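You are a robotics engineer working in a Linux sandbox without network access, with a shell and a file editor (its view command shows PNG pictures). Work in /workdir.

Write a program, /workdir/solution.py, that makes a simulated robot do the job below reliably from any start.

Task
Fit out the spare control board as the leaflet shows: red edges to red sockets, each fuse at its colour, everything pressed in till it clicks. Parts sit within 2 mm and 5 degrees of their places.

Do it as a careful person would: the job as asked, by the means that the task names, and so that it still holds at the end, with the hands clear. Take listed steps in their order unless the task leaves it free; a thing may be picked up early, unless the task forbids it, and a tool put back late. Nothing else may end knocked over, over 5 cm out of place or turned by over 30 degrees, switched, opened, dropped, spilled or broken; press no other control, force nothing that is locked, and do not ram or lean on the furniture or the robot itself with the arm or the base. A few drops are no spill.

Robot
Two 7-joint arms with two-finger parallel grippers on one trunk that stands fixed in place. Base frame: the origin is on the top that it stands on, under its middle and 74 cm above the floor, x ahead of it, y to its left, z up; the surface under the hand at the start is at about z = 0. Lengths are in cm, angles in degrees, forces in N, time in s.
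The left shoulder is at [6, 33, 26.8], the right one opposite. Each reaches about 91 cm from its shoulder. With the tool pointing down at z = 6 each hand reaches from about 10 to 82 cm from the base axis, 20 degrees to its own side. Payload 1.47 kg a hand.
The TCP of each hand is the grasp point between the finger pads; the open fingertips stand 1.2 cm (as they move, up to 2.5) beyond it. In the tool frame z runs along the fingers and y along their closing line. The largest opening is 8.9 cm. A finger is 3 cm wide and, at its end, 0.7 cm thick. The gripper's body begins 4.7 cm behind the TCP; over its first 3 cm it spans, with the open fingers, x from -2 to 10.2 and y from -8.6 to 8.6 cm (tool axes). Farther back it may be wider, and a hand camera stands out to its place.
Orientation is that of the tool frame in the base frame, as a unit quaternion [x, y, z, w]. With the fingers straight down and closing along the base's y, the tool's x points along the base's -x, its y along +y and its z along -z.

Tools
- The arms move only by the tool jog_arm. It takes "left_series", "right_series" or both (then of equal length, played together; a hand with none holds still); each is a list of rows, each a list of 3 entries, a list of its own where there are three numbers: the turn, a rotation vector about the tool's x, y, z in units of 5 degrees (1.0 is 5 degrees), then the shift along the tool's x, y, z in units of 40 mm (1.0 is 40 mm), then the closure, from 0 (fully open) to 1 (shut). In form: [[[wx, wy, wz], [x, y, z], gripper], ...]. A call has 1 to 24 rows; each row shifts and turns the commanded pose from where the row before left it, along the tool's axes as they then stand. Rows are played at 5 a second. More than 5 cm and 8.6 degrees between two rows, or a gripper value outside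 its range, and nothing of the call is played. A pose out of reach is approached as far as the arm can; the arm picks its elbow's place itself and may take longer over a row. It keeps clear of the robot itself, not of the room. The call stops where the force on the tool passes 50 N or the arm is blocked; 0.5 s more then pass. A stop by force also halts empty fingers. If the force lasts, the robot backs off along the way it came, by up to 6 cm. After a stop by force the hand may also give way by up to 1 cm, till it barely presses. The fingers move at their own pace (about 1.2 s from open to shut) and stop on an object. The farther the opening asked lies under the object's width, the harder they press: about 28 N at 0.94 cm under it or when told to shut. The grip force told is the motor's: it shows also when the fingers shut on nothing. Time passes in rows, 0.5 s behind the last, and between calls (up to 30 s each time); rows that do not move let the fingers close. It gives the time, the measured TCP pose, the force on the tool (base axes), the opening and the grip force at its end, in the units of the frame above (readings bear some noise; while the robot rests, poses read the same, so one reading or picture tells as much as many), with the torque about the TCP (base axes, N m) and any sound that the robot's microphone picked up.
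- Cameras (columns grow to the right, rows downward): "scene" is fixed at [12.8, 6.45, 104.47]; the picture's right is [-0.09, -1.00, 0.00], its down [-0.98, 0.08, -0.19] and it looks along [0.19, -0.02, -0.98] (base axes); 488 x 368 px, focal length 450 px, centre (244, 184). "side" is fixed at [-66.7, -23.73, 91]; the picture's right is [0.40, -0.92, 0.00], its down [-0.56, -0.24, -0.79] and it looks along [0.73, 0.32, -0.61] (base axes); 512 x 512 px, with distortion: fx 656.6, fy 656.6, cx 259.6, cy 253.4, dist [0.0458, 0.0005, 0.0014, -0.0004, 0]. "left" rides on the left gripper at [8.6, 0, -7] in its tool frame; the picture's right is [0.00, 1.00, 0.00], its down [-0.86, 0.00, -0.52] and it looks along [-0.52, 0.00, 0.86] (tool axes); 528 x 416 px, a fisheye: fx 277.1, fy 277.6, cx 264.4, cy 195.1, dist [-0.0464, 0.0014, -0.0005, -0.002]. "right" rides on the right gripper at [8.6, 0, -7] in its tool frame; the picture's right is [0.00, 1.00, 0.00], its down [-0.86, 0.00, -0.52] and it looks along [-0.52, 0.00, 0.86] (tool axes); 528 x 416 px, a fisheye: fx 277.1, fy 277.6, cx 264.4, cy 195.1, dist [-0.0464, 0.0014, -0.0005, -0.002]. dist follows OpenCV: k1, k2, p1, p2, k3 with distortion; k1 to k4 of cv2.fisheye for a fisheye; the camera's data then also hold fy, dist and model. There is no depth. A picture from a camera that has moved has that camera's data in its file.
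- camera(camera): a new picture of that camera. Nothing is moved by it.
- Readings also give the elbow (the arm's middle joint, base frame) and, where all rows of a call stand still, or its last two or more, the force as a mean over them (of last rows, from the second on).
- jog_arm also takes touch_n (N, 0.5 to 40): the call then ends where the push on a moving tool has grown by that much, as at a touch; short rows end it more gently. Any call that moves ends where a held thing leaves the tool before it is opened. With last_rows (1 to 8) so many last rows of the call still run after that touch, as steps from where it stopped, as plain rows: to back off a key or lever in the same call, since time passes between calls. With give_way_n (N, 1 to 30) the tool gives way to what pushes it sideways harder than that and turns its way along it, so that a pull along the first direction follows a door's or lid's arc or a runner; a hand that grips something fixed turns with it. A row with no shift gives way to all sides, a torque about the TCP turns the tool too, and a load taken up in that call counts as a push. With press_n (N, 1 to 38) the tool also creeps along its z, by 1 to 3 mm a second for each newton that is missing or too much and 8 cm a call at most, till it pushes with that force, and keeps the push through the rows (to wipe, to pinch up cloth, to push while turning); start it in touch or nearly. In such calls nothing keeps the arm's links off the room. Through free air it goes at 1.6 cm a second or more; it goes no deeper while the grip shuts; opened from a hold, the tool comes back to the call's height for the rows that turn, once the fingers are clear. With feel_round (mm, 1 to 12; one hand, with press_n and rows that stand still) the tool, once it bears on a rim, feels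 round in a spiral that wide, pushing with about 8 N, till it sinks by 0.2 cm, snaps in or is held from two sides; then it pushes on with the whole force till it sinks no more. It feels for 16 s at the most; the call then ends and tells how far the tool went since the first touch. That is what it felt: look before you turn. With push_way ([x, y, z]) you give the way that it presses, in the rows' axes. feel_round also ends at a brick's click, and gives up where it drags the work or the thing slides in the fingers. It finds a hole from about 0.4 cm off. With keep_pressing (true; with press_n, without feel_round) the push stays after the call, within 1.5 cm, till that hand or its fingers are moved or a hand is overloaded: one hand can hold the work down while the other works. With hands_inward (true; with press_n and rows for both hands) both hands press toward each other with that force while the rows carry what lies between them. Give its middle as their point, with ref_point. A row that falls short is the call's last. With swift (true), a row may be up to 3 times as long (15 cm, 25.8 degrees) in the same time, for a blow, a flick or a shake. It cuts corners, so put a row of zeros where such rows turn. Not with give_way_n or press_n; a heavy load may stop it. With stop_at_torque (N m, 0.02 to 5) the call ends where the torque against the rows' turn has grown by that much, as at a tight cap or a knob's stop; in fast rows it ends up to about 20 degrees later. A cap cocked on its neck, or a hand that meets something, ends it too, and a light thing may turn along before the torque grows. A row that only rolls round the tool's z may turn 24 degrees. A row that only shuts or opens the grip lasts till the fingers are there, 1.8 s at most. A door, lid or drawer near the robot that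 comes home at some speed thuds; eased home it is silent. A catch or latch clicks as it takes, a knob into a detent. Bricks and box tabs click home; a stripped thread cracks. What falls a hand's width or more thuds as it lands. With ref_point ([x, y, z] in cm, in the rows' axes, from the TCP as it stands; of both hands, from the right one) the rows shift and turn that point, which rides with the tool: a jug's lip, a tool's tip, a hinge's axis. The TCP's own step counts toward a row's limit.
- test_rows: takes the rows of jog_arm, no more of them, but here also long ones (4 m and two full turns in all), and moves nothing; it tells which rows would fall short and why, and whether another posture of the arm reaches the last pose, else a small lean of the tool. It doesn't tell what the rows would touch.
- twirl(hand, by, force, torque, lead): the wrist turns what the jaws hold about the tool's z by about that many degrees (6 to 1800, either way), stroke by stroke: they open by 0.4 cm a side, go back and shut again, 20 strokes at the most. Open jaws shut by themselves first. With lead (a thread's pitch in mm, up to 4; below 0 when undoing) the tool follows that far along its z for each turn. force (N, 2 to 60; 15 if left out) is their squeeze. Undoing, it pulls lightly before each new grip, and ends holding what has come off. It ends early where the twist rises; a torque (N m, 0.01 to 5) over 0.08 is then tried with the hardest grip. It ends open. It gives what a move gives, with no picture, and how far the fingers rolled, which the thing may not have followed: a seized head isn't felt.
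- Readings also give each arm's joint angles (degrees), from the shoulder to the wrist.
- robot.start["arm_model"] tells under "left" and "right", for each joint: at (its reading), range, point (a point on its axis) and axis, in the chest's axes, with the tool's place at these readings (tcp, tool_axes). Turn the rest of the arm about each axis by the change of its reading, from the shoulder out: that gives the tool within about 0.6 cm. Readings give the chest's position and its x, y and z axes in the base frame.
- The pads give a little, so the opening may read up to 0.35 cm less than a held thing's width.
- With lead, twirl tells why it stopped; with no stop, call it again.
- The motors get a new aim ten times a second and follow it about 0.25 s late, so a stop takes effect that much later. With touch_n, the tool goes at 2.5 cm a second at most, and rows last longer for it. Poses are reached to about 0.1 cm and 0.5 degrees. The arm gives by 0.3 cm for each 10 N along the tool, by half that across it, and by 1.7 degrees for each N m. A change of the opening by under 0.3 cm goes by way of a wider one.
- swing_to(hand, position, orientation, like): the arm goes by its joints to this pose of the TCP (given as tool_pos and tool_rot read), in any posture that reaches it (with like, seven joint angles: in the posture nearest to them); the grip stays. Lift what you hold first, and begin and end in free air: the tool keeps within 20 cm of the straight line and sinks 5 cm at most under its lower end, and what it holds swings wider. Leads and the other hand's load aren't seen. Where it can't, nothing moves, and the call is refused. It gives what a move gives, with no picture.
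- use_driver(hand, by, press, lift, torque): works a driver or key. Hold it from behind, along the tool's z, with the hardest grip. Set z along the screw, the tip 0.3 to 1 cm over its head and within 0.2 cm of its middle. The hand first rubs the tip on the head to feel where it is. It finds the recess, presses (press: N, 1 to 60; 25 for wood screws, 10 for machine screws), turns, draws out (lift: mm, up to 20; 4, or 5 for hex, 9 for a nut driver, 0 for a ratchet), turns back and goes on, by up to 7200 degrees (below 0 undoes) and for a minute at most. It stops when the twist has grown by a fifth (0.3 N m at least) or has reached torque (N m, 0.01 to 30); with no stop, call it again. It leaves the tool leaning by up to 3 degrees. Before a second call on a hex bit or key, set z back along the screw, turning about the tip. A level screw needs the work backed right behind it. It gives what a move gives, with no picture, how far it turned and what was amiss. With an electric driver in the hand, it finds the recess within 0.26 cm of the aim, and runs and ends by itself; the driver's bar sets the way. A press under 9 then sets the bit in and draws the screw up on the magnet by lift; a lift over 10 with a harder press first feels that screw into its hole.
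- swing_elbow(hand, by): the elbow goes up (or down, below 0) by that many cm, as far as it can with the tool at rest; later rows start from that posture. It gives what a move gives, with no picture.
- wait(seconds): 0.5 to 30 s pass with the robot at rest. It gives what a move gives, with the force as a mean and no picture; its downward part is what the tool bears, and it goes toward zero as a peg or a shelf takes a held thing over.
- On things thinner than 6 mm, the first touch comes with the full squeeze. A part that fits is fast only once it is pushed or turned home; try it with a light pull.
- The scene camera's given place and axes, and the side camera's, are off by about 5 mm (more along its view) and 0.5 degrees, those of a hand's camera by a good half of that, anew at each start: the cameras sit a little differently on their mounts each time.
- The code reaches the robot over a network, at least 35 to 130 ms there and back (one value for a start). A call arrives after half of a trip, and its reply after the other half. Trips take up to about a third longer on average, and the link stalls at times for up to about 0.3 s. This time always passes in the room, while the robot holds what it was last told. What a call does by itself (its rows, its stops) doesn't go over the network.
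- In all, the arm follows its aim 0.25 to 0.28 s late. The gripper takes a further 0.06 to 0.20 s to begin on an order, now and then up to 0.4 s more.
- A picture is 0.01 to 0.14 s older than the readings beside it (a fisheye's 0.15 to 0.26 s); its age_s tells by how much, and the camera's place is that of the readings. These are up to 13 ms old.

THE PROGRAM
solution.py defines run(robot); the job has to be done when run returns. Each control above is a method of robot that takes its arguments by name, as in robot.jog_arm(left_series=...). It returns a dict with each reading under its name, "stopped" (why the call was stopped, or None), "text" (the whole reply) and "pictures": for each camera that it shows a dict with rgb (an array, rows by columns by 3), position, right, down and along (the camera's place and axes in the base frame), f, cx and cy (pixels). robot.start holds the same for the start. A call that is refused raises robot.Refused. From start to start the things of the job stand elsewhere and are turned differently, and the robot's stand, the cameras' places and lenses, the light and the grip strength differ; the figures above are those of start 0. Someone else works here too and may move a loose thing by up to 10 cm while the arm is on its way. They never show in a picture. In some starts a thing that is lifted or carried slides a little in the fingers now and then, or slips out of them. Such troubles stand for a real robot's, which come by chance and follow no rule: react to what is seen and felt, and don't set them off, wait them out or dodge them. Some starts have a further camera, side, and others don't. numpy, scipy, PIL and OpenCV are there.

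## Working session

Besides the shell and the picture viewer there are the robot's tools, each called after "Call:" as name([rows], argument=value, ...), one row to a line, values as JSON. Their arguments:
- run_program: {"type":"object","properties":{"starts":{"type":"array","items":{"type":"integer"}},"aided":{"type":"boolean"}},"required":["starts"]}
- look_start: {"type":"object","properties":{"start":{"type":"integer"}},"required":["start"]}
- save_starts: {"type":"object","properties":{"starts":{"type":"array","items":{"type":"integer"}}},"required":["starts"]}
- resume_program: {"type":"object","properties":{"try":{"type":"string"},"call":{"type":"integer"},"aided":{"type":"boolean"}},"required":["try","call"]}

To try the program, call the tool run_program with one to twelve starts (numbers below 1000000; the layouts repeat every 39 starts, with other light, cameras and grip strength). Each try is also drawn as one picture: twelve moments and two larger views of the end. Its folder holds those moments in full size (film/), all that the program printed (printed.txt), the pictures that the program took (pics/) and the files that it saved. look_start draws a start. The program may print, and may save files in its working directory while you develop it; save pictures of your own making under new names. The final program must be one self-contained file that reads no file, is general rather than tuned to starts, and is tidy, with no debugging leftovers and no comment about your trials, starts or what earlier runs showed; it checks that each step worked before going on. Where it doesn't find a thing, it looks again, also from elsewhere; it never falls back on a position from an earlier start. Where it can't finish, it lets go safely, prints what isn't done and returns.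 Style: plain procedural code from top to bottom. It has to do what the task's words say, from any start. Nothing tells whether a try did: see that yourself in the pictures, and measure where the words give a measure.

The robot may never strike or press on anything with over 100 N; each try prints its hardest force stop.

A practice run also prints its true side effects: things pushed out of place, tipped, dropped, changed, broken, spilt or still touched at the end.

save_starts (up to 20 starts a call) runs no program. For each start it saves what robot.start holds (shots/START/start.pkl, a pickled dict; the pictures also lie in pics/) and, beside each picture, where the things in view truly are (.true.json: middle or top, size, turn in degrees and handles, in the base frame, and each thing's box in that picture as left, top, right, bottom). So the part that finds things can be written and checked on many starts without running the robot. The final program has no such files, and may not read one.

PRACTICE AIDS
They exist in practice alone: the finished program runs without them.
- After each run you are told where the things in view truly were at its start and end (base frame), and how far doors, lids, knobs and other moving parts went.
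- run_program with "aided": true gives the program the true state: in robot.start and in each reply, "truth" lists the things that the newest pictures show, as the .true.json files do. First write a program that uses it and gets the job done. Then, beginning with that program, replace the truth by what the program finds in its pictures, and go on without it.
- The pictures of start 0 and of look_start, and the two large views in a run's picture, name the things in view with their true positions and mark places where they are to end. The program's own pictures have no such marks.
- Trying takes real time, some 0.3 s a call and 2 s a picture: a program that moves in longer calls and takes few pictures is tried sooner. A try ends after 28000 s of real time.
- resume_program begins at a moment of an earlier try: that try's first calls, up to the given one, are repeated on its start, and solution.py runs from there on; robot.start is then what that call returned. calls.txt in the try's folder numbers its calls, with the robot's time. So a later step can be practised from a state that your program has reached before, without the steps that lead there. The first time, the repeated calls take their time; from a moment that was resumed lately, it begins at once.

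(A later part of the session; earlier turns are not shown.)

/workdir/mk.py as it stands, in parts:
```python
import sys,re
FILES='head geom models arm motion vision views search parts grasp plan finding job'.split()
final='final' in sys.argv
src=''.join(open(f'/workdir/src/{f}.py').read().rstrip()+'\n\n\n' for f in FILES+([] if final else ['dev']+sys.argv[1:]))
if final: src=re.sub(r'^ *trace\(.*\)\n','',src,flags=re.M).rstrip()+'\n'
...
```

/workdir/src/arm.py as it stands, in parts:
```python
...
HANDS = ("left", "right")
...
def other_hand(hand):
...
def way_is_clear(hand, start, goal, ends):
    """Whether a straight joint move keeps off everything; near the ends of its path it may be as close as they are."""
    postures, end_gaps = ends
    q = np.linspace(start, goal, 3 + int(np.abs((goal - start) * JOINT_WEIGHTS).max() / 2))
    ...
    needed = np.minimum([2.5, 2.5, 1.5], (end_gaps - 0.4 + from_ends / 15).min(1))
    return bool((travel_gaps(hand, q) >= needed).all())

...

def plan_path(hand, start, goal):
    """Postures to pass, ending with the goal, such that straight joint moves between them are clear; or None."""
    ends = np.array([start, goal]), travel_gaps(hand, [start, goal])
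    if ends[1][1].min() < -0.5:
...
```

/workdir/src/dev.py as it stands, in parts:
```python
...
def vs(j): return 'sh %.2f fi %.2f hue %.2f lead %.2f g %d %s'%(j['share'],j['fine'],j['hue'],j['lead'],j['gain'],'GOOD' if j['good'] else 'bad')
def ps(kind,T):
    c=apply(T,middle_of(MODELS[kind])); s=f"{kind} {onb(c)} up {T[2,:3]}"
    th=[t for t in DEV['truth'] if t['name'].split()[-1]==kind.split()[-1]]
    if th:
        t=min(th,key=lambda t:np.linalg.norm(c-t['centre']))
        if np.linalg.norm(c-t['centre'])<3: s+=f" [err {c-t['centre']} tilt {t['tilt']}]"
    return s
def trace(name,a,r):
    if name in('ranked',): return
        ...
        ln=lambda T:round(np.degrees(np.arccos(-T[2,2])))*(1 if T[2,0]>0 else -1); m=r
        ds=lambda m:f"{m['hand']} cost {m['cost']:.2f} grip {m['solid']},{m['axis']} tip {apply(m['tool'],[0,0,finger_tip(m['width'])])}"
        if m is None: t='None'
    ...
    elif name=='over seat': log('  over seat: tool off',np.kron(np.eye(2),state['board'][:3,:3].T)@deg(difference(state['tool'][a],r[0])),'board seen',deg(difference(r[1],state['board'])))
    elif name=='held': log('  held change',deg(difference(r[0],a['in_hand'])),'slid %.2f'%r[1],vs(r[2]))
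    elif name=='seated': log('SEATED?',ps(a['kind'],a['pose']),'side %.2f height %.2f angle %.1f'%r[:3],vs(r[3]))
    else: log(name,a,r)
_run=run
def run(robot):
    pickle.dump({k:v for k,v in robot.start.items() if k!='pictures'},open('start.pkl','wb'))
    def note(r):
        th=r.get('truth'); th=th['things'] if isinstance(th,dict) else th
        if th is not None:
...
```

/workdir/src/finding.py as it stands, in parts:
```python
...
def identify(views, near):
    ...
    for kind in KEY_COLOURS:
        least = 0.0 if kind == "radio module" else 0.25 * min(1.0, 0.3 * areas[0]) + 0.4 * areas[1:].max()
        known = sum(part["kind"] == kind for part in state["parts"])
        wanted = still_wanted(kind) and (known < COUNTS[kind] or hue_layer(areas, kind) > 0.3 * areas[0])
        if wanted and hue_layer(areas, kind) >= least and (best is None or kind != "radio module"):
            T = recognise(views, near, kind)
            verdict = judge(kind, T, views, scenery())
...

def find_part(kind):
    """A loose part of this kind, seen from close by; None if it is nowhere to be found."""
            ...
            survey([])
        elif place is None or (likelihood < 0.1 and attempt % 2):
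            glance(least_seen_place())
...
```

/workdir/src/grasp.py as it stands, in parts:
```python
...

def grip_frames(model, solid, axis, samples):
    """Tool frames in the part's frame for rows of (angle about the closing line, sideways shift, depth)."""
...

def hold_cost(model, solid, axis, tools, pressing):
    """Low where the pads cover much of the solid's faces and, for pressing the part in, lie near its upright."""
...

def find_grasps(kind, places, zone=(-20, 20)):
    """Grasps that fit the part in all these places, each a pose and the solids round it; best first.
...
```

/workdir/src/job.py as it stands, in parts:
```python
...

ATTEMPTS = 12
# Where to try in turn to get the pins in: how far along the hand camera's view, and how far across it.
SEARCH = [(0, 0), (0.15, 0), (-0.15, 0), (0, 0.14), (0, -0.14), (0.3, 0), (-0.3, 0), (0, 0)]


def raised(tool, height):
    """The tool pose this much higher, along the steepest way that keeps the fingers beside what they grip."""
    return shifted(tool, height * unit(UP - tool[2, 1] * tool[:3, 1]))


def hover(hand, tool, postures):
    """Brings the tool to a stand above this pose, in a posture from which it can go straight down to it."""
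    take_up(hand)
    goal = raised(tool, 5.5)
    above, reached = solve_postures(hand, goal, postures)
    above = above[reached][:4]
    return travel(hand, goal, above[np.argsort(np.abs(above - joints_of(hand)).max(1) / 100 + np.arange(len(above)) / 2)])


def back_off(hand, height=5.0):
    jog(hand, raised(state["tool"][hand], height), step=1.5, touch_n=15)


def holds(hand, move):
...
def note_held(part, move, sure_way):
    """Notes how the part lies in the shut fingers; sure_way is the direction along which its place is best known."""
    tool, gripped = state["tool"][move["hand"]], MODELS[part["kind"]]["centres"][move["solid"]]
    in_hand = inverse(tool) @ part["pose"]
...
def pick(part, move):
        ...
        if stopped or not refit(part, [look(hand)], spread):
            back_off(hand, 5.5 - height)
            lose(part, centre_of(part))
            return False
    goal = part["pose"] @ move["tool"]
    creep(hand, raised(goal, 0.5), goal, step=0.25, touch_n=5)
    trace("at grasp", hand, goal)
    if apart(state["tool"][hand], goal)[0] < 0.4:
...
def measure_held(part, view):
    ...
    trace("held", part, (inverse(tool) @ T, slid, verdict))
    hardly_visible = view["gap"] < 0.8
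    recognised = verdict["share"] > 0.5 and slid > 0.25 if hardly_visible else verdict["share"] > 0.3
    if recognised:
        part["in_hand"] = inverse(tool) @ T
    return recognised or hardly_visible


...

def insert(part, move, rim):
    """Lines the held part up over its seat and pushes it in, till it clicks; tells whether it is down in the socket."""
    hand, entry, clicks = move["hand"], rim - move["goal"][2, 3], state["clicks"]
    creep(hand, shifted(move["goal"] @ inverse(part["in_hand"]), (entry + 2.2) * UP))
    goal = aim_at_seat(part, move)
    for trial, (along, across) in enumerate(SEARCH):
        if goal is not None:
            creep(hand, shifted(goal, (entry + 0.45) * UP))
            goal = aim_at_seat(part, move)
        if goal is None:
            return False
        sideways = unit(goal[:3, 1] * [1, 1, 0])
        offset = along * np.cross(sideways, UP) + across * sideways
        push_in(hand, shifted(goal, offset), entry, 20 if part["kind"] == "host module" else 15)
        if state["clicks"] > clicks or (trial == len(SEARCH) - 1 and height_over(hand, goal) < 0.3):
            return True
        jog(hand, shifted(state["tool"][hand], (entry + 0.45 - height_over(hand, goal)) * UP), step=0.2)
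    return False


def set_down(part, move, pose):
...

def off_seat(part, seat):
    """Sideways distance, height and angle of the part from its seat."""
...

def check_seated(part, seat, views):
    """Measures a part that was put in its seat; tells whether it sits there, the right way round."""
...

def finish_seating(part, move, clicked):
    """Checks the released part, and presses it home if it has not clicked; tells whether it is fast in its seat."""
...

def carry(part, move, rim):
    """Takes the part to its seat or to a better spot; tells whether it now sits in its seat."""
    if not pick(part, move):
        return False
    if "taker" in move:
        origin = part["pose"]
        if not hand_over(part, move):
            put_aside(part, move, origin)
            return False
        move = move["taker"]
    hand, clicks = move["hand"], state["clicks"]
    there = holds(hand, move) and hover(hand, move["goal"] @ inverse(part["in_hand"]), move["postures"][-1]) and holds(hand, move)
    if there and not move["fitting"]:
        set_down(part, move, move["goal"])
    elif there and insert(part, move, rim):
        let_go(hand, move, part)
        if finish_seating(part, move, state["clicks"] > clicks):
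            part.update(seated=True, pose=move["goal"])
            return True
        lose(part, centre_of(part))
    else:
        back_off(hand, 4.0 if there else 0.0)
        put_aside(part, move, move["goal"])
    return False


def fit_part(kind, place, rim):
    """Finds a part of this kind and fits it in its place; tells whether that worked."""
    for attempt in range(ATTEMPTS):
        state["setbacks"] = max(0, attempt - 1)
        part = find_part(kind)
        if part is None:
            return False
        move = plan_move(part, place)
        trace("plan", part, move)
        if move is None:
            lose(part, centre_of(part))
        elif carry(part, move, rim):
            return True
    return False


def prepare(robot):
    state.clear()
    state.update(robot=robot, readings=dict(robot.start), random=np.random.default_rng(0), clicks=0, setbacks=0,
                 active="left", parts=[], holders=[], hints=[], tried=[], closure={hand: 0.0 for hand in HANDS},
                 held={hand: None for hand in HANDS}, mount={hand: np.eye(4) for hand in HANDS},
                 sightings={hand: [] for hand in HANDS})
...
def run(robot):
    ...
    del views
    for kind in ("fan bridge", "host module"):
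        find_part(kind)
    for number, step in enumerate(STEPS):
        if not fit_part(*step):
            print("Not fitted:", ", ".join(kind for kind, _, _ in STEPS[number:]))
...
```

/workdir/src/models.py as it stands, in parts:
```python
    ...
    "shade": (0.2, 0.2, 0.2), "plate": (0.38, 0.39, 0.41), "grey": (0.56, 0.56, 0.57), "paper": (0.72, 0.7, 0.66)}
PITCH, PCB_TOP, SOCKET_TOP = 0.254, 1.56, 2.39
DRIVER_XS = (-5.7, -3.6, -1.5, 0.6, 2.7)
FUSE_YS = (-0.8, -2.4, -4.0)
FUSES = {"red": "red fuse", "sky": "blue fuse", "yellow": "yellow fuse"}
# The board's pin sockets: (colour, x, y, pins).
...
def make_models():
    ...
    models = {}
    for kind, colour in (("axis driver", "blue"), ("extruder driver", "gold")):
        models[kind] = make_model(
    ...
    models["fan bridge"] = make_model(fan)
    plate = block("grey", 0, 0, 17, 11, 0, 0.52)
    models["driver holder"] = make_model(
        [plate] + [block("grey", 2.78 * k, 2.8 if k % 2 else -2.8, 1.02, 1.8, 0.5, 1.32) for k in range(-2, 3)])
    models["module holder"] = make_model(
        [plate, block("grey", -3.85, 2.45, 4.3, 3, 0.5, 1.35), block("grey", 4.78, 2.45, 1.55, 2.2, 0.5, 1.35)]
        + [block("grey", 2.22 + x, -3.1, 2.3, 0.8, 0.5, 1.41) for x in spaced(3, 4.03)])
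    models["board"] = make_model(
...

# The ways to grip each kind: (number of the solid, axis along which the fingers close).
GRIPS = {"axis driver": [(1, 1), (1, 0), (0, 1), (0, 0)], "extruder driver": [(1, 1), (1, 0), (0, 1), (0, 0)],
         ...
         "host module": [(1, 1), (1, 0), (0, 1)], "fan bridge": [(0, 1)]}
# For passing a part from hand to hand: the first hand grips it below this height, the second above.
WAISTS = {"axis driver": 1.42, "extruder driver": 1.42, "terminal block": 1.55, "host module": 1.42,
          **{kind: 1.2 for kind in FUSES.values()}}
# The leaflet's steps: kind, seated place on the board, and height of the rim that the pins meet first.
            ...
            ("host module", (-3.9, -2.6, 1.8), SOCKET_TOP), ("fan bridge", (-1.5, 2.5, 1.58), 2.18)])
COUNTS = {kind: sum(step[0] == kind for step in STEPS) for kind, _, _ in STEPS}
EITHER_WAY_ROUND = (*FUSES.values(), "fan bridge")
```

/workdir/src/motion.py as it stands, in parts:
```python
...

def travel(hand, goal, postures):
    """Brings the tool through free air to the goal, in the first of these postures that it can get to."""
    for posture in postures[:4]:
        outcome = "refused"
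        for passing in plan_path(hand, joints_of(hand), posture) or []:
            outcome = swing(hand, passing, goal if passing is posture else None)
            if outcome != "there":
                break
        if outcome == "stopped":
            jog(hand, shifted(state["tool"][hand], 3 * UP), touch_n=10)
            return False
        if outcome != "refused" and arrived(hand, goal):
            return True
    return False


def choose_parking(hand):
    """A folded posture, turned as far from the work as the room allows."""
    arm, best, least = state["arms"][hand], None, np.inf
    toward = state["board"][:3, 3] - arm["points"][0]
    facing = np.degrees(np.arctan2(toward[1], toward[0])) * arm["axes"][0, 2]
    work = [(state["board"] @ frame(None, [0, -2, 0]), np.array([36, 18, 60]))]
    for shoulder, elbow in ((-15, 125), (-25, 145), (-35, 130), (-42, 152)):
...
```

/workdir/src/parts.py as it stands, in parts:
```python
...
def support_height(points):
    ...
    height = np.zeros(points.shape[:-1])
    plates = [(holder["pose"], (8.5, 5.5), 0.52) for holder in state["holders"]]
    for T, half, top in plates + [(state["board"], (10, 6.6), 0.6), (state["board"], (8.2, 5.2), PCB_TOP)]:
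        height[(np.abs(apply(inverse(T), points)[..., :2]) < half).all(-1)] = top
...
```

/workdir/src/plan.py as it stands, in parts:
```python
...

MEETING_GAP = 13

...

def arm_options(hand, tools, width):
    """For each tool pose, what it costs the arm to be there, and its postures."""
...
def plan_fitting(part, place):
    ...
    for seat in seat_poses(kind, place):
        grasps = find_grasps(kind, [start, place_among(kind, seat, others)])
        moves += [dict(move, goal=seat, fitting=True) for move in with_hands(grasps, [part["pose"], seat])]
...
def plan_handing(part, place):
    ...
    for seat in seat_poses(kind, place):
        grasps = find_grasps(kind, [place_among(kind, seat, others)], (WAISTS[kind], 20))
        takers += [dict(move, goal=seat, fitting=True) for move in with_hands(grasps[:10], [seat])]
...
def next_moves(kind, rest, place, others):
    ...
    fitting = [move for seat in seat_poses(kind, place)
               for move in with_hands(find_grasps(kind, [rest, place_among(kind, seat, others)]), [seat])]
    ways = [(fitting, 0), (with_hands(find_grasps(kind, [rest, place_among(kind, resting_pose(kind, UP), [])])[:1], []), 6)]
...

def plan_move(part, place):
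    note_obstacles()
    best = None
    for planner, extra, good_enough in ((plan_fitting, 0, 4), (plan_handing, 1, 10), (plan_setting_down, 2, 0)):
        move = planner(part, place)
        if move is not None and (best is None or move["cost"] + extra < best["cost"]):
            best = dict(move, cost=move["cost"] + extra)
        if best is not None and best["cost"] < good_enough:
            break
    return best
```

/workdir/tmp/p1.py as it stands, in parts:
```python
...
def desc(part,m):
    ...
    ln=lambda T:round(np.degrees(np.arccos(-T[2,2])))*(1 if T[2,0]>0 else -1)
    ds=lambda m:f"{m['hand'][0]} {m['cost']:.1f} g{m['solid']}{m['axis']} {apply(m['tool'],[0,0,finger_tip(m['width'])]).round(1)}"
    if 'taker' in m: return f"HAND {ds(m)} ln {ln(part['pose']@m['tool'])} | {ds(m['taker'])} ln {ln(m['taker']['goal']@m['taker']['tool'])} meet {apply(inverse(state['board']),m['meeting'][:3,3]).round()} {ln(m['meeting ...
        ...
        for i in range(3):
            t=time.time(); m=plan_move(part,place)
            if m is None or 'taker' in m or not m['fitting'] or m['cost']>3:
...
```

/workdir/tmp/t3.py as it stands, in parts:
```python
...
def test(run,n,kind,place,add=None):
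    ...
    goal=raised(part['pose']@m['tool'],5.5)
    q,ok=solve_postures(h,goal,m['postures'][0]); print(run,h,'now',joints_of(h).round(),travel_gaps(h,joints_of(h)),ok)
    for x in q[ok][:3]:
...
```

```bash
cd /workdir; f(){ python tmp/lg.py $1 $2 $3 f | grep -v " pic " | cut -c1-${4:-135}; echo; }; f 020_start7 378 11; f 020_start19 376 11; f 020_start14 281 10; f 020_start14 326 9; for a in "7 356" "19 357" "14 249" "14 303"; do set -- $a; sed -n "$(($2+1))p" runs/020_start$1/log.txt | sed 's/  */ /g; s/.*HAND//'; done
```

```text
378  swi l t 477.8 [-3.43 14.72 20.09] lean 36 gap 1.49 F [-.1, -.5, -.2] dq 1
379  swi l t 479.7 [22.76 -4.52 20.43] lean 45 gap 1.49 F [.1, .0, .2] dq 3
380  jog l t 484.3 [24.99 2.18 13.4] lean 45 gap 1.49 F [-.6, -.5, .6]
382  meeting blue fuse [26.61 6.07 8.95] up [-.36 .57 .74] [err [.04 .12 .08] tilt 43] moved [.02 -.02 -.01 .13 -.17 .01] sh .74 fi .52
383  jog l t 486.7 [25.51 3.53 11.9] lean 45 gap 1.49 F [.4, .6, .5]
385  meeting blue fuse [26.59 6.06 8.95] up [-.36 .58 .73] [err [.03 .14 .08] tilt 43] moved [-.01 .01 .01 -.58 -.49 -.27] sh .85 fi .7
386  jog l t 488.9 [25.73 4.15 11.18] lean 46 gap 1.49 F [-.6, .3, -.2]
387  at grasp tool off [.01 .01 -.03 .12 -.27 -.29]
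388  jog l t 490.6 [25.77 4.08 11.32] lean 46 gap .01 F [-.5, .9, .4] STOP the held thing left the tool

376  jog r t 485.9 [55.23 12.71 27.22] lean 0 gap 1.48 F [-.6, -.3, .6]
377  swi r t 487.6 [41.16 5.1 21.24] lean 40 gap 1.48 F [-.1, .1, .3] dq 13
378  jog r t 492.1 [37.56 -.34 13.61] lean 41 gap 1.48 F [-.4, .1, -.4]
380  meeting blue fuse [35.45 -3.61 9.14] up [.22 -.58 .78] [err [.12 .02 .21] tilt 39] moved [-.01 .01 -.02 -1.61 -1.44 .45] sh .71 fi
381  jog r t 494.3 [36.79 -1.39 12.26] lean 39 gap 1.48 F [.8, .1, .1]
383  meeting blue fuse [35.45 -3.61 9.14] up [.22 -.58 .78] [err [.12 .02 .2] tilt 39] moved [-. . -. .31 .13 -.02] sh .69 fi .53 hue .
384  jog r t 496.7 [36.44 -1.94 11.4] lean 39 gap 1.48 F [-.8, .7, -.6]
385  at grasp tool off [.05 .03 -.03 .03 -.03 .05]
386  jog r t 498.4 [36.46 -1.85 11.48] lean 39 gap .0 F [.9, -.3, .7] STOP the held thing left the tool

281  swi l t 391.7 [-13.23 -6.9 12.95] lean 31 gap 2.84 F [-.6, .5, -.2] dq 2
282  swi l t 393.9 [-23.77 -40.17 20.46] lean 0 gap 2.84 F [.1, -.1, .8] dq 2
283 REFUSED [18.53 -2.15 5.6 140.23 -74.58 -14.06 -63.62] it found no way there; nothing moved
284  swi r t 395.2 [13.34 17.47 20.96] lean 47 gap 1.39 F [.3, -.7, .4] dq 1
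285  swi r t 396.5 [3.67 20.98 21.76] lean 47 gap 1.39 F [1.6, .2, -.5] dq 9
286 REFUSED [58.32 23.21 -.23 105.77 .01 50.75 13.18] it found no way there; nothing moved
287 REFUSED [34.06 10.66 6.88 122.64 -38.59 18.18 -24.01] it found no way there; nothing moved
288  swi r t 397.7 [-1.86 21.95 21.62] lean 44 gap 1.39 F [1.1, 1.0, .7] dq 8
289  swi r t 398.9 [-4.06 19.53 18.87] lean 33 gap 1.39 F [-.3, -.2, .2] dq 0
290  swi r t 400.5 [-1.49 8.47 13.08] lean 9 gap .0 F [-2.7, 1.4, .0] dq 12 STOP stopped (right hand): the held thing left the tool HEA

326  meeting axis driver [12.8 6.27 11.83] up [-.03 -.86 .5] [err [.15 .03 .05] tilt 59] moved [.02 .01 -. .37 -.43 -.01] sh .92 fi .82
327  jog l t 446.7 [10.55 8.01 13.46] lean 60 gap 2.37 F [.5, .1, .7]
328  at grasp tool off [.02 .03 .04 -.15 -.09 .03]
329  jog l t 447.9 [10.52 7.94 13.46] lean 60 gap 1.39 F [-.5, .0, .5]
330  jog r t 449.2 [15.67 5.02 12.24] lean 58 gap 2.33 F [.5, -.2, -.1]
331  jog l t 455.0 [.14 11.44 20.51] lean 58 gap 1.39 F [-.6, -.1, .2]
332  swi r t 456.5 [14.09 9.09 30.06] lean 56 gap 2.33 F [-.2, -.4, -.1] dq 2
333  swi r t 458.6 [28.02 27.5 33.85] lean 0 gap 2.33 F [1.3, .4, .6] dq 1
334  swi l t 460.2 [1.18 5.77 13.73] lean 22 gap .0 F [-1.1, .5, -.7] dq 30 STOP stopped (left hand): the held thing left the tool HEAR

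 right cost 4.95 grip 0,0 tip [ 0. -0.08 -0.51] lean 0 | left cost 1.14 grip 0,1 tip [-0.18 0. 1.53] lean -5 meet [27. 7. 8.] -56 -45
 left cost 4.46 grip 0,0 tip [ 0. 0.01 -0.6 ] lean 0 | right cost 1.13 grip 0,1 tip [-0.12 0. 1.41] lean 0 meet [35. -4. 8.] -51 40
 left cost 3.67 grip 0,1 tip [-0.13 0. -0.35] lean -4 | right cost 0.98 grip 1,1 tip [0.51 0. 1.67] lean 0 meet [18. 4. 7.] 53 -46
 right cost 3.86 grip 0,0 tip [ 0. 0.25 -0.15] lean -11 | left cost 0.89 grip 1,1 tip [0.81 0. 1.8 ] lean 5 meet [14. 6. 11.] -58 57
```

```bash
cd /workdir; cat > tmp/e.py <<'E'
exec(open('/workdir/tmp/ed.py').read())
import re
s=open('/workdir/src/models.py').read()
a=s.index('# The ways to grip each kind'); b=s.index('# For passing a part')
s=s[:a]+'''# The ways to grip each kind: a box round its upright (width, depth, bottom, top), and the axes across which it is taken.
GRIPS = {**{kind: [(1.1, 1.4, 1.0, 2.2, "yx"), (1.52, 2.03, 0.6, 1.0, "yx"), (0.2, 1.0, 0, 2.18, "z")] for kind in DRIVERS},
         **{kind: [(1.9, 0.5, 0.64, 1.82, "xy"), (0.5, 0.08, 0, 1.82, "z")] for kind in FUSES.values()},
         "terminal block": [(2.3, 1.3, 0.9, 2.25, "xy"), (1.2, 0.5, 0, 2.25, "z")],
         "radio module": [(2.1, 2.8, 0.85, 1.0, "yx")],
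         "host module": [(3.4, 3.0, 1.0, 2.1, "yx"), (5.5, 4.0, 0.85, 1.0, "y")],
         "fan bridge": [(11.88, 4.18, 2.73, 2.98, "y")]}
'''+s[b:]
s=s.replace('''WAISTS = {"axis driver": 1.42, "extruder driver": 1.42, "terminal block": 1.55, "host module": 1.42,
          **{kind: 1.2 for kind in FUSES.values()}}''','''WAISTS = {**{kind: 1.42 for kind in DRIVERS}, **{kind: 1.2 for kind in FUSES.values()}, "terminal block": 1.55, "host module": 1.42}''')
s=s.replace('''FUSES = {"red"''','''DRIVERS = {"axis driver": "blue", "extruder driver": "gold"}
FUSES = {"red"''').replace('''(("axis driver", "blue"), ("extruder driver", "gold")):''','DRIVERS.items():')
s=s.replace('PITCH, PCB_TOP, SOCKET_TOP = 0.254, 1.56, 2.39','PITCH, PLATE_TOP, PCB_TOP, SOCKET_TOP = 0.254, 0.6, 1.56, 2.39')
s=s.replace('0, 0, 17, 11, 0, 0.52)','0, 0, 17, 11, 0, PLATE_TOP)').replace('1.02, 1.8, 0.5, 1.32)','1.02, 1.8, 0.5, 1.38)').replace('4.3, 3, 0.5, 1.35)','4.3, 3, 0.5, 1.4)').replace('2.2, 0.5, 1.35)','2.2, 0.5, 1.4)').replace('0.8, 0.5, 1.41)','0.8, 0.5, 1.46)')
open('/workdir/src/models.py','w').write(s)
sub('parts','(8.5, 5.5), 0.52)','(8.5, 5.5), PLATE_TOP)'); sub('parts','(10, 6.6), 0.6)','(10, 6.6), PLATE_TOP)')
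redef('grasp','grip_frames','''
def grips_of(kind):
    for width, depth, bottom, top, axes in GRIPS[kind]:
        half = np.array([width, depth, top - bottom]) / 2
        for axis in map("xyz".index, axes):
            yield {"centre": (bottom + top) / 2 * UP, "half": half, "axis": axis, "width": 2 * half[axis]}


def grip_frames(grip, samples):
    """Tool frames in the part's frame for rows of (angle about the closing line, sideways shift, depth)."""
    closing, first, second = np.roll(np.eye(3), -grip["axis"], 0)
    angle = np.radians(samples[:, :1])
    along = np.cos(angle) * first + np.sin(angle) * second
    across = np.cross(closing, along)
    tools = np.tile(np.eye(4), (len(samples), 1, 1))
    tools[:, :3, 0], tools[:, :3, 1], tools[:, :3, 2] = across, closing, along
    tools[:, :3, 3] = grip["centre"] + across * samples[:, 1:2] + along * (samples[:, 2:3] - finger_tip(grip["width"]))
    return tools
''')
redef('grasp','hold_cost','''
def hold_cost(grip, tools, pressing):
    """Low where the pads cover much of the grip's faces and, for pressing the part in, lie near its upright.

    Also gives the bite: how far the faces reach in between the pads.
    """
    half, axis = grip["half"], grip["axis"]
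    steps = [np.linspace(-1, 1, int(np.clip(half[i] * 16, 3, 40))) if i != axis else [0] for i in range(3)]
    face = grip["centre"] + grid(*steps).reshape(-1, 3) * half
    local = (face - tools[:, None, :3, 3]) @ tools[:, :3, :3]
    behind = finger_tip(grip["width"]) - local[..., 2]
    inside = np.minimum(1.5 - np.abs(local[..., 0]), np.minimum(behind, 2.6 - behind))
    bite = inside.max(1)
    weights = np.clip(inside / 0.15, 0, 1) + 1e-9
    weights /= weights.sum(1, keepdims=True)
    middle = weights @ face
    spread = np.sqrt((weights * ((face - middle[:, None]) ** 2).sum(-1)).sum(1))
    lever = np.linalg.norm(middle[:, :2], axis=1)
    cost = 1.5 * np.exp(-np.maximum(bite - 0.15, 0) / 0.12) + 80 * np.maximum(0.15 - bite, 0)
    cost += 0.2 / (np.maximum(bite, 0) + 0.3) + 0.1 / (spread + 0.05)
    cost += pressing * (np.minimum(0.6 * (lever / (spread + 0.3)) ** 2, 4) + 0.5 * max(0, half[axis] / half[1 - axis] - 1.5))
    return cost, bite
''')
redef('grasp','find_grasps','''
def find_grasps(kind, places, zone=(-20, 20), pressing=False):
    """Grasps that fit the part in all these places, each a pose and the solids round it; best first.

    zone gives the heights, on the part, between which the fingers have to stay.
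    """
    model, grasps, random = MODELS[kind], [], state["random"]
    for grip in grips_of(kind):
        axis, fingers = grip["axis"], finger_sweep(grip["width"])
        wider = np.abs(model["centres"] - grip["centre"])[:, axis] + model["halves"][:, axis] > grip["half"][axis] + 0.03
        centres = np.vstack([model["centres"][wider], (zone[0] - 20) * UP, (zone[1] + 20) * UP])
        own = np.tile(np.eye(3), (len(centres), 1, 1)), centres, np.vstack([model["halves"][wider], np.full((2, 3), 20)])
        angles = np.arange(0, 360, 10.0)[:, None]
        tools = grip_frames(grip, angles * [1, 0, 0])
        angles = angles[np.max([lean_cost(pose @ tools) for pose, _ in places], 0) < 12]
        if not len(angles) or (axis == 2 and (pressing or zone[1] < 20)):
            continue
        best = angles * [1, 0, 0]
        for spread in (1, 0.5, 0.25, 0.12, 0.06, 0.03):
            samples = best[:, None] + random.normal(0, spread * np.array([12, 1.2, 0.8]), (len(best), 32, 3))
            samples[:, 0] = best
            samples[..., 0] = np.clip(samples[..., 0], angles - 5, angles + 5)
            samples = samples.reshape(-1, 3)
            tools = grip_frames(grip, samples)
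            costs, bites = hold_cost(grip, tools, pressing)
            costs += risk_of(separation(tools, fingers, own))
            for pose, solids in places:
                costs += lean_cost(pose @ tools) + risk_of(separation(pose @ tools, fingers, solids))
            rows = np.arange(len(best)) * 32 + costs.reshape(-1, 32).argmin(1)
            best = samples[rows]
        grasps += [dict(grip, cost=costs[row], bite=bites[row], tool=tools[row] @ flip)
                   for row in rows for flip in (np.eye(4), HALF_TURN) if costs[row] < 12]
    return sorted(grasps, key=lambda grasp: grasp["cost"])[:24]
''')
sub('plan','find_grasps(kind, [start, place_among(kind, seat, others)])','find_grasps(kind, [start, place_among(kind, seat, others)], pressing=True)')
sub('plan','others)], (WAISTS[kind], 20))','others)], (WAISTS[kind] - 0.13, 20), True)')
sub('plan','find_grasps(kind, [rest, place_among(kind, seat, others)]), [seat])','find_grasps(kind, [rest, place_among(kind, seat, others)], pressing=True), [seat])')
redef('plan','arm_options','''
def raised(tool, height):
    """The tool pose this much higher, along the steepest way that keeps the fingers beside what they grip."""
    return shifted(tool, height * unit(UP - tool[2, 1] * tool[:3, 1]))


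def arm_options(hand, tools, width):
    """For each tool pose, what it costs the arm to come down to it, and its postures."""
    other, knuckles = state["parking"][other_hand(hand)], [[0, side * (width / 2 + 1.5), -3.5, 2.0] for side in (-1, 1)]
    postures, costs = zip(*find_postures(hand, tools, knuckles, other, 0.4, 10))
    costs = np.array([0.35 * min(each, default=np.inf) for each in costs])
    good = np.flatnonzero(costs < np.inf)
    if len(good):
        above, reached = solve_postures(hand, [raised(tools[i], HOVER) for i in good], [postures[i][0] for i in good])
        gaps = clearances(hand, above, [[0, side * (width / 2 + 0.4), 0.8, 2.2] for side in (-1, 1)], other).min(1)
        costs[good] += np.where(reached & (gaps > -0.3), np.maximum(1 - gaps, 0), np.inf)
    return costs, postures
''')
sub('plan','MEETING_GAP = 13','HOVER, MEETING_GAP = 5.5, 13')
redef('job','raised','')
sub('job','raised(tool, 5.5)','raised(tool, HOVER)'); sub('job','5.5 - height','HOVER - height')
redef('arm','travel_gaps','''
def travel_gaps(hand, joints, zone):
    """The clearances for a move through free air; the edge of the zone, a box for the tool to stay in, counts as tall."""
    gaps = clearances(hand, joints, travel_balls(hand), joints_of(other_hand(hand)))
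    if zone is not None:
        gaps[:, 1] = np.minimum(gaps[:, 1], np.maximum(4.5 - box_distance(tool_frames(hand, joints)[:, :3, 3], [zone]), 0))
    return gaps
''')
sub('arm','postures, end_gaps = ends','postures, end_gaps, zone = ends'); sub('arm','travel_gaps(hand, q) >=','travel_gaps(hand, q, zone) >=')
sub('arm','''def plan_path(hand, start, goal):''','''def plan_path(hand, start, goal, zone):''')
sub('arm','travel_gaps(hand, [start, goal])','travel_gaps(hand, [start, goal], zone), zone')
redef('motion','travel','''
def travel(hand, goal, postures):
    """Brings the tool through free air to the goal, in the first of these postures that it can get to.

    A part is carried low and well over the bench where there is such a way.
    """
    over_bench = (state["board"] @ frame(None, [0, -4, 0]), np.array([47, 24, 26]))
    for zone in [None] if state["held"][hand] is None else [over_bench, None]:
        for posture in postures[:4]:
            outcome = "refused"
            for passing in plan_path(hand, joints_of(hand), posture, zone) or []:
                outcome = swing(hand, passing, goal if passing is posture else None)
                if outcome != "there":
                    break
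            trace("travel", (hand, posture, zone), outcome)
            if outcome == "stopped":
                jog(hand, shifted(state["tool"][hand], 3 * UP), touch_n=10)
                return False
            if outcome != "refused" and arrived(hand, goal):
                return True
    return False
''')
sub('job','''tool, gripped = state["tool"][move["hand"]], MODELS[part["kind"]]["centres"][move["solid"]]''','''tool, gripped = state["tool"][move["hand"]], move["centre"]''')
sub('job','''    goal = part["pose"] @ move["tool"]
    creep(hand, raised(goal, 0.5), goal, step=0.25, touch_n=5)
''','''    goal = part["pose"] @ move["tool"]
    creep(hand, raised(goal, 0.5), raised(goal, min(0, move["bite"] - 0.3)), step=0.25, touch_n=5)
''')
sub('job','ATTEMPTS = 12','ATTEMPTS = 20'); sub('job',', (0.3, 0), (-0.3, 0), (0, 0)]',']')
sub('job','''    hardly_visible = view["gap"] < 0.8
    recognised = verdict["share"] > 0.5 and slid > 0.25 if hardly_visible else verdict["share"] > 0.3
''','''    hardly_visible = view["gap"] < 0.8
    if hardly_visible:
        recognised = verdict["share"] > 0.5 and slid > 0.25
    else:
        recognised = verdict["share"] > 0.3 and (kind not in DRIVERS or verdict["hue"] > 0.25)
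''')
redef('job','insert','''
def insert(part, move, rim):
    """Lines the held part up over its seat and pushes it in; tells whether it clicked."""
    hand, entry, clicks = move["hand"], rim - move["goal"][2, 3], state["clicks"]
    creep(hand, shifted(move["goal"] @ inverse(part["in_hand"]), (entry + 2.2) * UP))
    goal = aim_at_seat(part, move)
    for along, across in SEARCH:
        if goal is not None:
            creep(hand, shifted(goal, (entry + 0.45) * UP))
            goal = aim_at_seat(part, move)
        if goal is None or height_over(hand, goal) > entry + 0.9:
            return False
        sideways = unit(goal[:3, 1] * [1, 1, 0])
        offset = along * np.cross(sideways, UP) + across * sideways
        push_in(hand, shifted(goal, offset), entry, 20 if part["kind"] == "host module" else 15)
        if state["clicks"] > clicks:
            return True
        jog(hand, shifted(state["tool"][hand], (entry + 0.45 - height_over(hand, goal)) * UP), step=0.2)
    return False
''')
redef('job','off_seat','''
def near_seat(part, seat):
    middle = middle_of(MODELS[part["kind"]])
    offset = apply(part["pose"], middle) - apply(seat, middle)
    trace("off seat", part, (np.linalg.norm(offset[:2]), offset[2], apart(part["pose"], seat)[1]))
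    return np.linalg.norm(offset[:2]) < 0.3 and offset[2] < 0.7 and apart(part["pose"], seat)[1] < 10
''')
redef('job','check_seated','''
def shows_seated(part, seat, views):
    """Whether the views show the part in its seat, the right way round."""
    model, screens = MODELS[part["kind"]], scenery([part])
    anchor = (seat, 30 * firmness_of([0.3, 0.3, 0.06], 8))
    part["pose"] = fit(model, seat, views, [(ROUGH, 3), (MEDIUM, 3), (FINE, 4)], anchor, screens)[0]
    verdict = judge(part["kind"], part["pose"], views, screens)
    trace("seated", part, verdict)
    return verdict["share"] > 0.3 and verdict["lead"] > -0.1 and near_seat(part, seat)
''')
redef('job','finish_seating','''
def confirm_seated(part, seat):
    """Looks at a part that has clicked, if need be from elsewhere too, and notes it as fitted if it sits right."""
    part["seated"] = (shows_seated(part, seat, [look(state["active"])])
                      or shows_seated(part, seat, close_views(seat[:3, 3] + UP, radius_of(part["kind"]))))
    if part["seated"]:
        part["pose"] = seat
    else:
        lose(part, seat[:3, 3])
    return part["seated"]
''')
redef('job','carry','''
def carry(part, move, rim):
    """Takes the part to its seat or to a better spot; tells whether it now sits in its seat."""
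    if not pick(part, move):
        return False
    if "taker" in move:
        origin = part["pose"]
        if not hand_over(part, move):
            put_aside(part, move, origin)
            return False
        move = move["taker"]
    hand, goal = move["hand"], move["goal"]
    if not (holds(hand, move) and hover(hand, goal @ inverse(part["in_hand"]), move["postures"][-1]) and holds(hand, move)):
        put_aside(part, move, goal)
    elif not move["fitting"]:
        set_down(part, move, goal)
    elif insert(part, move, rim):
        let_go(hand, move, part)
        return confirm_seated(part, goal)
    else:
        back_off(hand, 4.0)
        put_aside(part, move, goal)
        state["hints"].append(goal[:3, 3])
    return False
''')
redef('job','fit_part','''
def fit_part(kind, place, rim):
    """Finds a part of this kind and fits it in its place; tells whether that worked."""
    for attempt in range(ATTEMPTS):
        state["setbacks"] = max(0, attempt - 1)
        part = find_part(kind)
        if part is None:
            return False
        seats = [seat for seat in seat_poses(kind, place) if apart(seat, part["pose"])[0] < 1 and near_seat(part, seat)]
        if seats and attempt % 2 and press_home(part):
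            if confirm_seated(part, seats[0]):
                return True
            continue
        moved, move = plan_move(part, place)
        trace("plan", moved, move)
        if move is None:
            lose(part, centre_of(part))
        elif carry(moved, move, rim):
            return True
    return False
'''.replace(' and attempt % 2',''))
redef('plan','plan_move','''
def plan_move(part, place):
    """What to move next, and how: the part itself, or else a loose neighbour that is in its way."""
    note_obstacles()
    best = None
    for planner, extra, good_enough in ((plan_fitting, 0, 4), (plan_handing, 1, 10), (plan_setting_down, 2, 0)):
        move = planner(part, place)
        if move is not None and (best is None or move["cost"] + extra < best["cost"]):
            best = dict(move, cost=move["cost"] + extra)
        if best is not None and best["cost"] < good_enough:
            break
    if best is None or (state["setbacks"] > 2 and state["random"].uniform() < 0.5):
        for other in loose_parts():
            things = [(MODELS[other["kind"]], other["pose"])]
            near = any(len(solids_near(things, at, radius_of(part["kind"]) + 1.5)[0]) for at in (centre_of(part), apply(state["board"], place)))
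            move = plan_setting_down(other, place_of(other["kind"])) if near and other is not part else None
            if move is not None:
                return other, move
    return part, best
''')
sub('plan','place_of(other["kind"])','PLACES[other["kind"]]')
sub('models','COUNTS = {','PLACES = {kind: place for kind, place, _ in STEPS}\nCOUNTS = {')
sub('finding','''        least = 0.0 if kind == "radio module" else 0.25 * min(1.0, 0.3 * areas[0]) + 0.4 * areas[1:].max()
        known = sum(part["kind"] == kind for part in state["parts"])
        wanted = still_wanted(kind) and (known < COUNTS[kind] or hue_layer(areas, kind) > 0.3 * areas[0])
        if wanted and hue_layer(areas, kind) >= least and (best is None or kind != "radio module"):
''','''        own, known = hue_layer(areas, kind), sum(part["kind"] == kind for part in state["parts"])
        wanted = still_wanted(kind) and (known < COUNTS[kind] or own > 0.3 * areas[0])
        coloured = own > 0.25 * min(1.0, 0.3 * areas[0]) + 0.4 * areas[1:].max()
        plain = (kind in DRIVERS or kind == "radio module") and areas[1:].max() < 0.35 * areas[0]
        if wanted and (coloured or plain) and areas[0] > 0.5 * min(radius_of(kind), 3) ** 2:
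''')
redef('finding','find_part','''
def check_board():
    """Inspects whatever unknown thing lies on the board."""
    for _ in range(3):
        peaks = [peak for peak in map_peaks(state["map"]["layers"][..., 0], 0.5, 0.4)[0]
                 if (np.abs(apply(inverse(state["board"]), peak)[:2]) < (10, 7)).all()
                 and all(np.linalg.norm((peak - place)[:2]) > 1.5 for place in state["tried"])]
        if peaks:
            inspect(peaks[0], 1.5)


def find_part(kind):
    """A loose part of this kind, seen from close by; None if it is nowhere to be found."""
    while state["hints"]:
        glance(state["hints"].pop())
        check_board()
    for attempt in range(1, 30):
        known = [part for part in loose_parts() if part["kind"] == kind]
        part = min(known, key=lambda part: apart(part["pose"], state["board"])[0], default=None)
        place, likelihood = likeliest_place(kind)
        if part is not None and part.get("inspected"):
            return part
        if part is not None:
            part["inspected"] = True
            inspect(centre_of(part), radius_of(kind))
        elif attempt % 10 == 0:
            survey([])
        elif place is None or (likelihood < 0.1 and attempt % 2):
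            glance(least_seen_place())
        else:
            inspect(place, radius_of(kind))
    return None
''')
sub('job','''    for kind in ("fan bridge", "host module"):
        find_part(kind)
''','''    for kind in ("fan bridge", "host module"):
        find_part(kind)
    check_board()
''')
# dev
sub('dev',"grip {m['solid']},{m['axis']} tip","grip {int(m['centre'][2]>.95)},{m['axis']} bite {m['bite']:.2f} tip")
sub('dev',"""    elif name=='held': log('  held change',deg(difference(r[0],a['in_hand'])),'slid %.2f'%r[1],vs(r[2]))
    elif name=='seated': log('SEATED?',ps(a['kind'],a['pose']),'side %.2f height %.2f angle %.1f'%r[:3],vs(r[3]))
""","""    elif name=='held':
        h=next(h for h in HANDS if state['held'][h] is a); T=state['tool'][h]@r[0]
        log('  held change',deg(difference(r[0],a['in_hand'])),'slid %.2f'%r[1],vs(r[2]),'was',er(a['kind'],state['tool'][h]@a['in_hand']),'now',er(a['kind'],T))
    elif name=='seated': log('SEATED?',ps(a['kind'],a['pose']),vs(r))
    elif name=='off seat': log('  off seat %.2f %.2f %.1f'%r)
    elif name=='travel':
        if r!='there': log('  TRAVEL',a[0],r,'zone' if a[2] else '',joints_of(a[0]).round(),travel_gaps(a[0],joints_of(a[0]),a[2])[0],a[1].round(),travel_gaps(a[0],a[1],a[2])[0])
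""")
sub('dev','''def ps(kind,T):
    c=apply(T,middle_of(MODELS[kind])); s=f"{kind} {onb(c)} up {T[2,:3]}"
    th=[t for t in DEV['truth'] if t['name'].split()[-1]==kind.split()[-1]]
    if th:
        t=min(th,key=lambda t:np.linalg.norm(c-t['centre']))
        if np.linalg.norm(c-t['centre'])<3: s+=f" [err {c-t['centre']} tilt {t['tilt']}]"
    return s
''','''def er(kind,T):
    c=apply(T,middle_of(MODELS[kind])); th=[t for t in DEV['truth'] if t['name'].split()[-1]==kind.split()[-1]]
    if th:
        t=min(th,key=lambda t:np.linalg.norm(c-t['centre']))
        if np.linalg.norm(c-t['centre'])<3: return "[err %d,%d,%d tilt %d/%d]"%(*np.round(100*(c-t['centre'])@state['board'][:3,:3]),np.degrees(np.arccos(min(1,T[2,2]))).round(),t['tilt'])
    return ''
def ps(kind,T): return f"{kind} {onb(apply(T,middle_of(MODELS[kind])))} up {T[2,:3]} {er(kind,T)}"
''')
E
python tmp/e.py && python mk.py && sed -i "s/g{m\['solid'\]}{m\['axis'\]}/g{m['axis']} b{m['bite']:.2f}/; s/m=plan_move(part,place)/part2,m=plan_move(part,place)/" tmp/p1.py && (timeout 500 python tmp/p1.py 5 12 19 2 2>&1 | cut -c1-130 > tmp/o1.txt &  timeout 500 python tmp/p1.py 36 11 14 2>&1 | cut -c1-130 > tmp/o2.txt; wait); head -30 tmp/o1.txt; head -30 tmp/o2.txt; grep -n "0\.52\|1\.32" src/search.py
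```

```text
2420 lines
start 5
5 axis driver 180 [-10. 12.] HAND l 3.9 g0 b0.57 [0. 0.1 1.2] ln 0 | r 0.8 g1 b0.64 [0.7 0. 1.6] ln 0 meet [-14. -2. 13.] 101 -79 
5 red fuse 90 [19. 13.] HAND l 4.4 g0 b0.31 [ 0. -0.1 -0.5] ln 0 | r 0.9 g1 b0.51 [-0. 0. 1.3] ln 0 meet [-14. -8. 7.] -29 -61 1s
5 blue fuse 105 [21. -8.] None 1s
5 yellow fuse 90 [13. -3.] down l 14.3 g2 b0.15 [-1. 0.7 0.9] ln 34>34 1s
5 yellow fuse 90 [-19. -10.] HAND l 4.2 g0 b0.32 [ 0. -0.1 -0.5] ln 0 | r 0.9 g1 b0.51 [-0.3 0. 1.3] ln 0 meet [-14. 8. 10.] -39 5
start 12
12 axis driver 0 [-27. -13.] down l 8.7 g1 b0.85 [0.1 0. 1.4] ln 5>5 2s
12 extruder driver 100 [-19. -6.] down l 10.8 g1 b0.56 [0.9 0. 1.3] ln 55>-25 2s
12 extruder driver 100 [-27. 18.] HAND l 3.8 g0 b0.52 [ 0. -0.4 1. ] ln 5 | r 1.0 g1 b0.54 [0.4 0. 1.7] ln 5 meet [ 1. -20. 12.] 9
12 red fuse 62 [27. 7.] FIT r 3.3 g0 b0.51 [ 0. -0.9 1.1] ln 47>-15 0s
12 blue fuse 90 [ 33. -10.] HAND r 9.6 g0 b0.15 [ 0. -0. -0.7] ln 5 | l 1.3 g1 b0.44 [0.9 0. 1.7] ln -15 meet [27. 9. 13.] -62 24 
12 yellow fuse 90 [16. -9.] down r 13.4 g0 b0.25 [ 0. -0.6 1.9] ln -25>-25 1s
12 yellow fuse 90 [36. 1.] HAND l 4.6 g0 b0.34 [ 0. 0.1 -0.5] ln 0 | r 1.2 g1 b0.44 [0.7 0. 1.7] ln -15 meet [19. 7. 10.] -38 65 1
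12 terminal block 0 [ 4. -18.] FIT l 3.3 g1 b0.83 [-0.5 0. 1.6] ln -15>-15 0s
12 radio module 41 [2. 8.] FIT r 5.2 g1 b0.44 [0.3 0. 1.1] ln 0>41 1s
12 host module 0 [14. 11.] down l 9.6 g1 b0.76 [0.5 0. 1.3] ln 0>0 3s
12 host module 0 [30. 18.] down r 9.5 g0 b0.76 [0. 0.1 1.3] ln 0>0 3s
12 host module 0 [35. 15.] down r 8.9 g1 b0.75 [-0.3 0. 1.3] ln 0>0 3s
start 19
19 red fuse 90 [ 4. -5.] None 1s
19 blue fuse 90 [ 29. -11.] HAND l 4.3 g0 b0.28 [ 0. -0.1 -0.5] ln -2 | r 0.9 g1 b0.50 [0.4 0. 1.3] ln 1 meet [32. -7. 8.] -48 -60
19 yellow fuse 180 [16. -4.] HAND r 4.3 g1 b0.35 [-0.4 0. 1. ] ln 1 | l 0.7 g1 b0.47 [0.5 0. 1.4] ln 5 meet [16. 9. 17.] 94 -84 1s
start 2
2 axis driver 100 [-30. 7.] HAND l 3.5 g1 b0.54 [ 0.2 0. -0.3] ln -9 | r 1.0 g1 b0.54 [0.4 0. 1.7] ln -5 meet [14. 5. 9.] 43 -57 1
2 red fuse 90 [27. 15.] HAND r 5.0 g0 b0.33 [ 0. -0.1 -0.5] ln 0 | l 0.9 g1 b0.51 [-0.4 0. 1.3] ln 0 meet [ 1. 9. 11.] -42 -49 1s
2 blue fuse 90 [33. 13.] down l 11.8 g2 b0.15 [1.1 0.1 0.9] ln 7>7 1s
2 blue fuse 90 [-3. 13.] HAND l 4.5 g0 b0.31 [ 0. -0.1 -0.5] ln 0 | r 1.1 g1 b0.47 [0. 0. 1.4] ln 0 meet [-14. -6. 7.] -51 42 1s
2 yellow fuse 90 [24. 13.] HAND r 5.6 g0 b0.33 [ 0. -0.1 -0.5] ln 0 | l 1.5 g1 b0.41 [1. 0. 2.] ln -29 meet [23. 10. 9.] -26 67 1s
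start 36
36 axis driver 100 [-28. -16.] HAND l 3.4 g1 b0.58 [-0.1 0. -0.3] ln -8 | r 0.9 g1 b0.63 [0.8 0. 1.6] ln 0 meet [12. 6. 10.] 53 -3
36 red fuse 90 [10. 10.] HAND r 5.2 g0 b0.34 [ 0. 0.1 -0.5] ln 0 | l 0.6 g1 b0.52 [-0.4 0. 1.3] ln 0 meet [16. -3. 9.] -32 59 1s
36 blue fuse 90 [26. 9.] HAND l 4.7 g0 b0.31 [ 0. 0. -0.5] ln 0 | r 1.0 g1 b0.48 [0.5 0. 1.3] ln 0 meet [22. 5. 9.] -46 46 1s
36 yellow fuse 90 [21. -4.] down l 15.8 g0 b0.27 [ 0. -0.1 3.1] ln 5>5 1s
36 yellow fuse 90 [-19. -10.] HAND l 4.3 g0 b0.34 [ 0. 0.1 -0.5] ln 0 | r 1.0 g1 b0.47 [0.2 0. 1.4] ln -1 meet [-17. 4. 6.] -56 57
36 terminal block 0 [28. -9.] down l 11.2 g0 b0.72 [ 0. -0.9 1.2] ln -35>55 1s
36 terminal block 0 [-14. -16.] HAND l 3.6 g0 b0.44 [ 0. 0. -0.2] ln 0 | r 0.8 g1 b0.56 [-0. 0. 1.7] ln 0 meet [ 3. -10. 8.] -40 -
36 radio module 25 [-1. -7.] FIT r 4.2 g0 b0.23 [0. 1.1 0.8] ln 25>1 0s
start 11
11 axis driver 0 [ 11. -20.] FIT l 4.2 g1 b0.64 [-0.8 0. 2.2] ln -35>-35 1s
11 red fuse 103 [ 9. -7.] down l 18.7 g0 b0.15 [ 0. 0.7 -0.6] ln 38>25 1s
11 red fuse 103 [-16. -12.] HAND l 4.4 g0 b0.31 [ 0. -0.1 -0.6] ln 0 | r 1.0 g1 b0.50 [-0.4 0. 1.3] ln 0 meet [23. -4. 12.] -70 21
11 blue fuse 90 [22. -8.] HAND r 4.2 g0 b0.32 [ 0. -0.1 -0.5] ln 0 | l 0.8 g1 b0.47 [-0. 0. 1.4] ln 0 meet [ 14. -15. 6.] -51 -59 
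11 yellow fuse 90 [ 21. -17.] HAND r 7.8 g0 b0.18 [ 0. -0. -0.5] ln -5 | l 0.9 g1 b0.48 [-0.4 0. 1.4] ln -5 meet [13. 5. 8.] -38 -
start 14
14 axis driver 100 [-14. 3.] HAND l 3.4 g1 b0.55 [-0. 0. -0.3] ln 9 | r 0.9 g1 b0.64 [0.8 0. 1.6] ln 0 meet [-17. -9. 9.] -41 53 1
14 axis driver 100 [-31. 12.] HAND l 3.6 g1 b0.52 [ 0.1 0. -0.3] ln 6 | r 0.9 g1 b0.59 [0.5 0. 1.6] ln -1 meet [17. 7. 13.] -61 36
14 red fuse 90 [21. 11.] HAND r 4.2 g0 b0.33 [ 0. -0.1 -0.5] ln 0 | l 0.7 g1 b0.51 [0.2 0. 1.3] ln -1 meet [-14. -7. 8.] -44 -47 1
14 blue fuse 90 [20. 1.] down l 11.2 g2 b0.16 [ 0.8 -0.1 0.9] ln 0>0 1s
14 blue fuse 90 [17. 13.] HAND l 4.5 g0 b0.34 [ 0. -0.1 -0.5] ln 0 | r 1.0 g1 b0.47 [0.3 0. 1.4] ln 0 meet [16. 10. 11.] -55 39 1s
14 yellow fuse 111 [18. -4.] down r 10.4 g0 b0.27 [0. 0.4 2.6] ln -1>20 1s
14 yellow fuse 111 [26. 13.] HAND l 4.4 g0 b0.33 [ 0. -0.1 -0.5] ln 0 | r 1.0 g1 b0.47 [0.3 0. 1.4] ln 0 meet [12. -1. 9.] -55 -58
```

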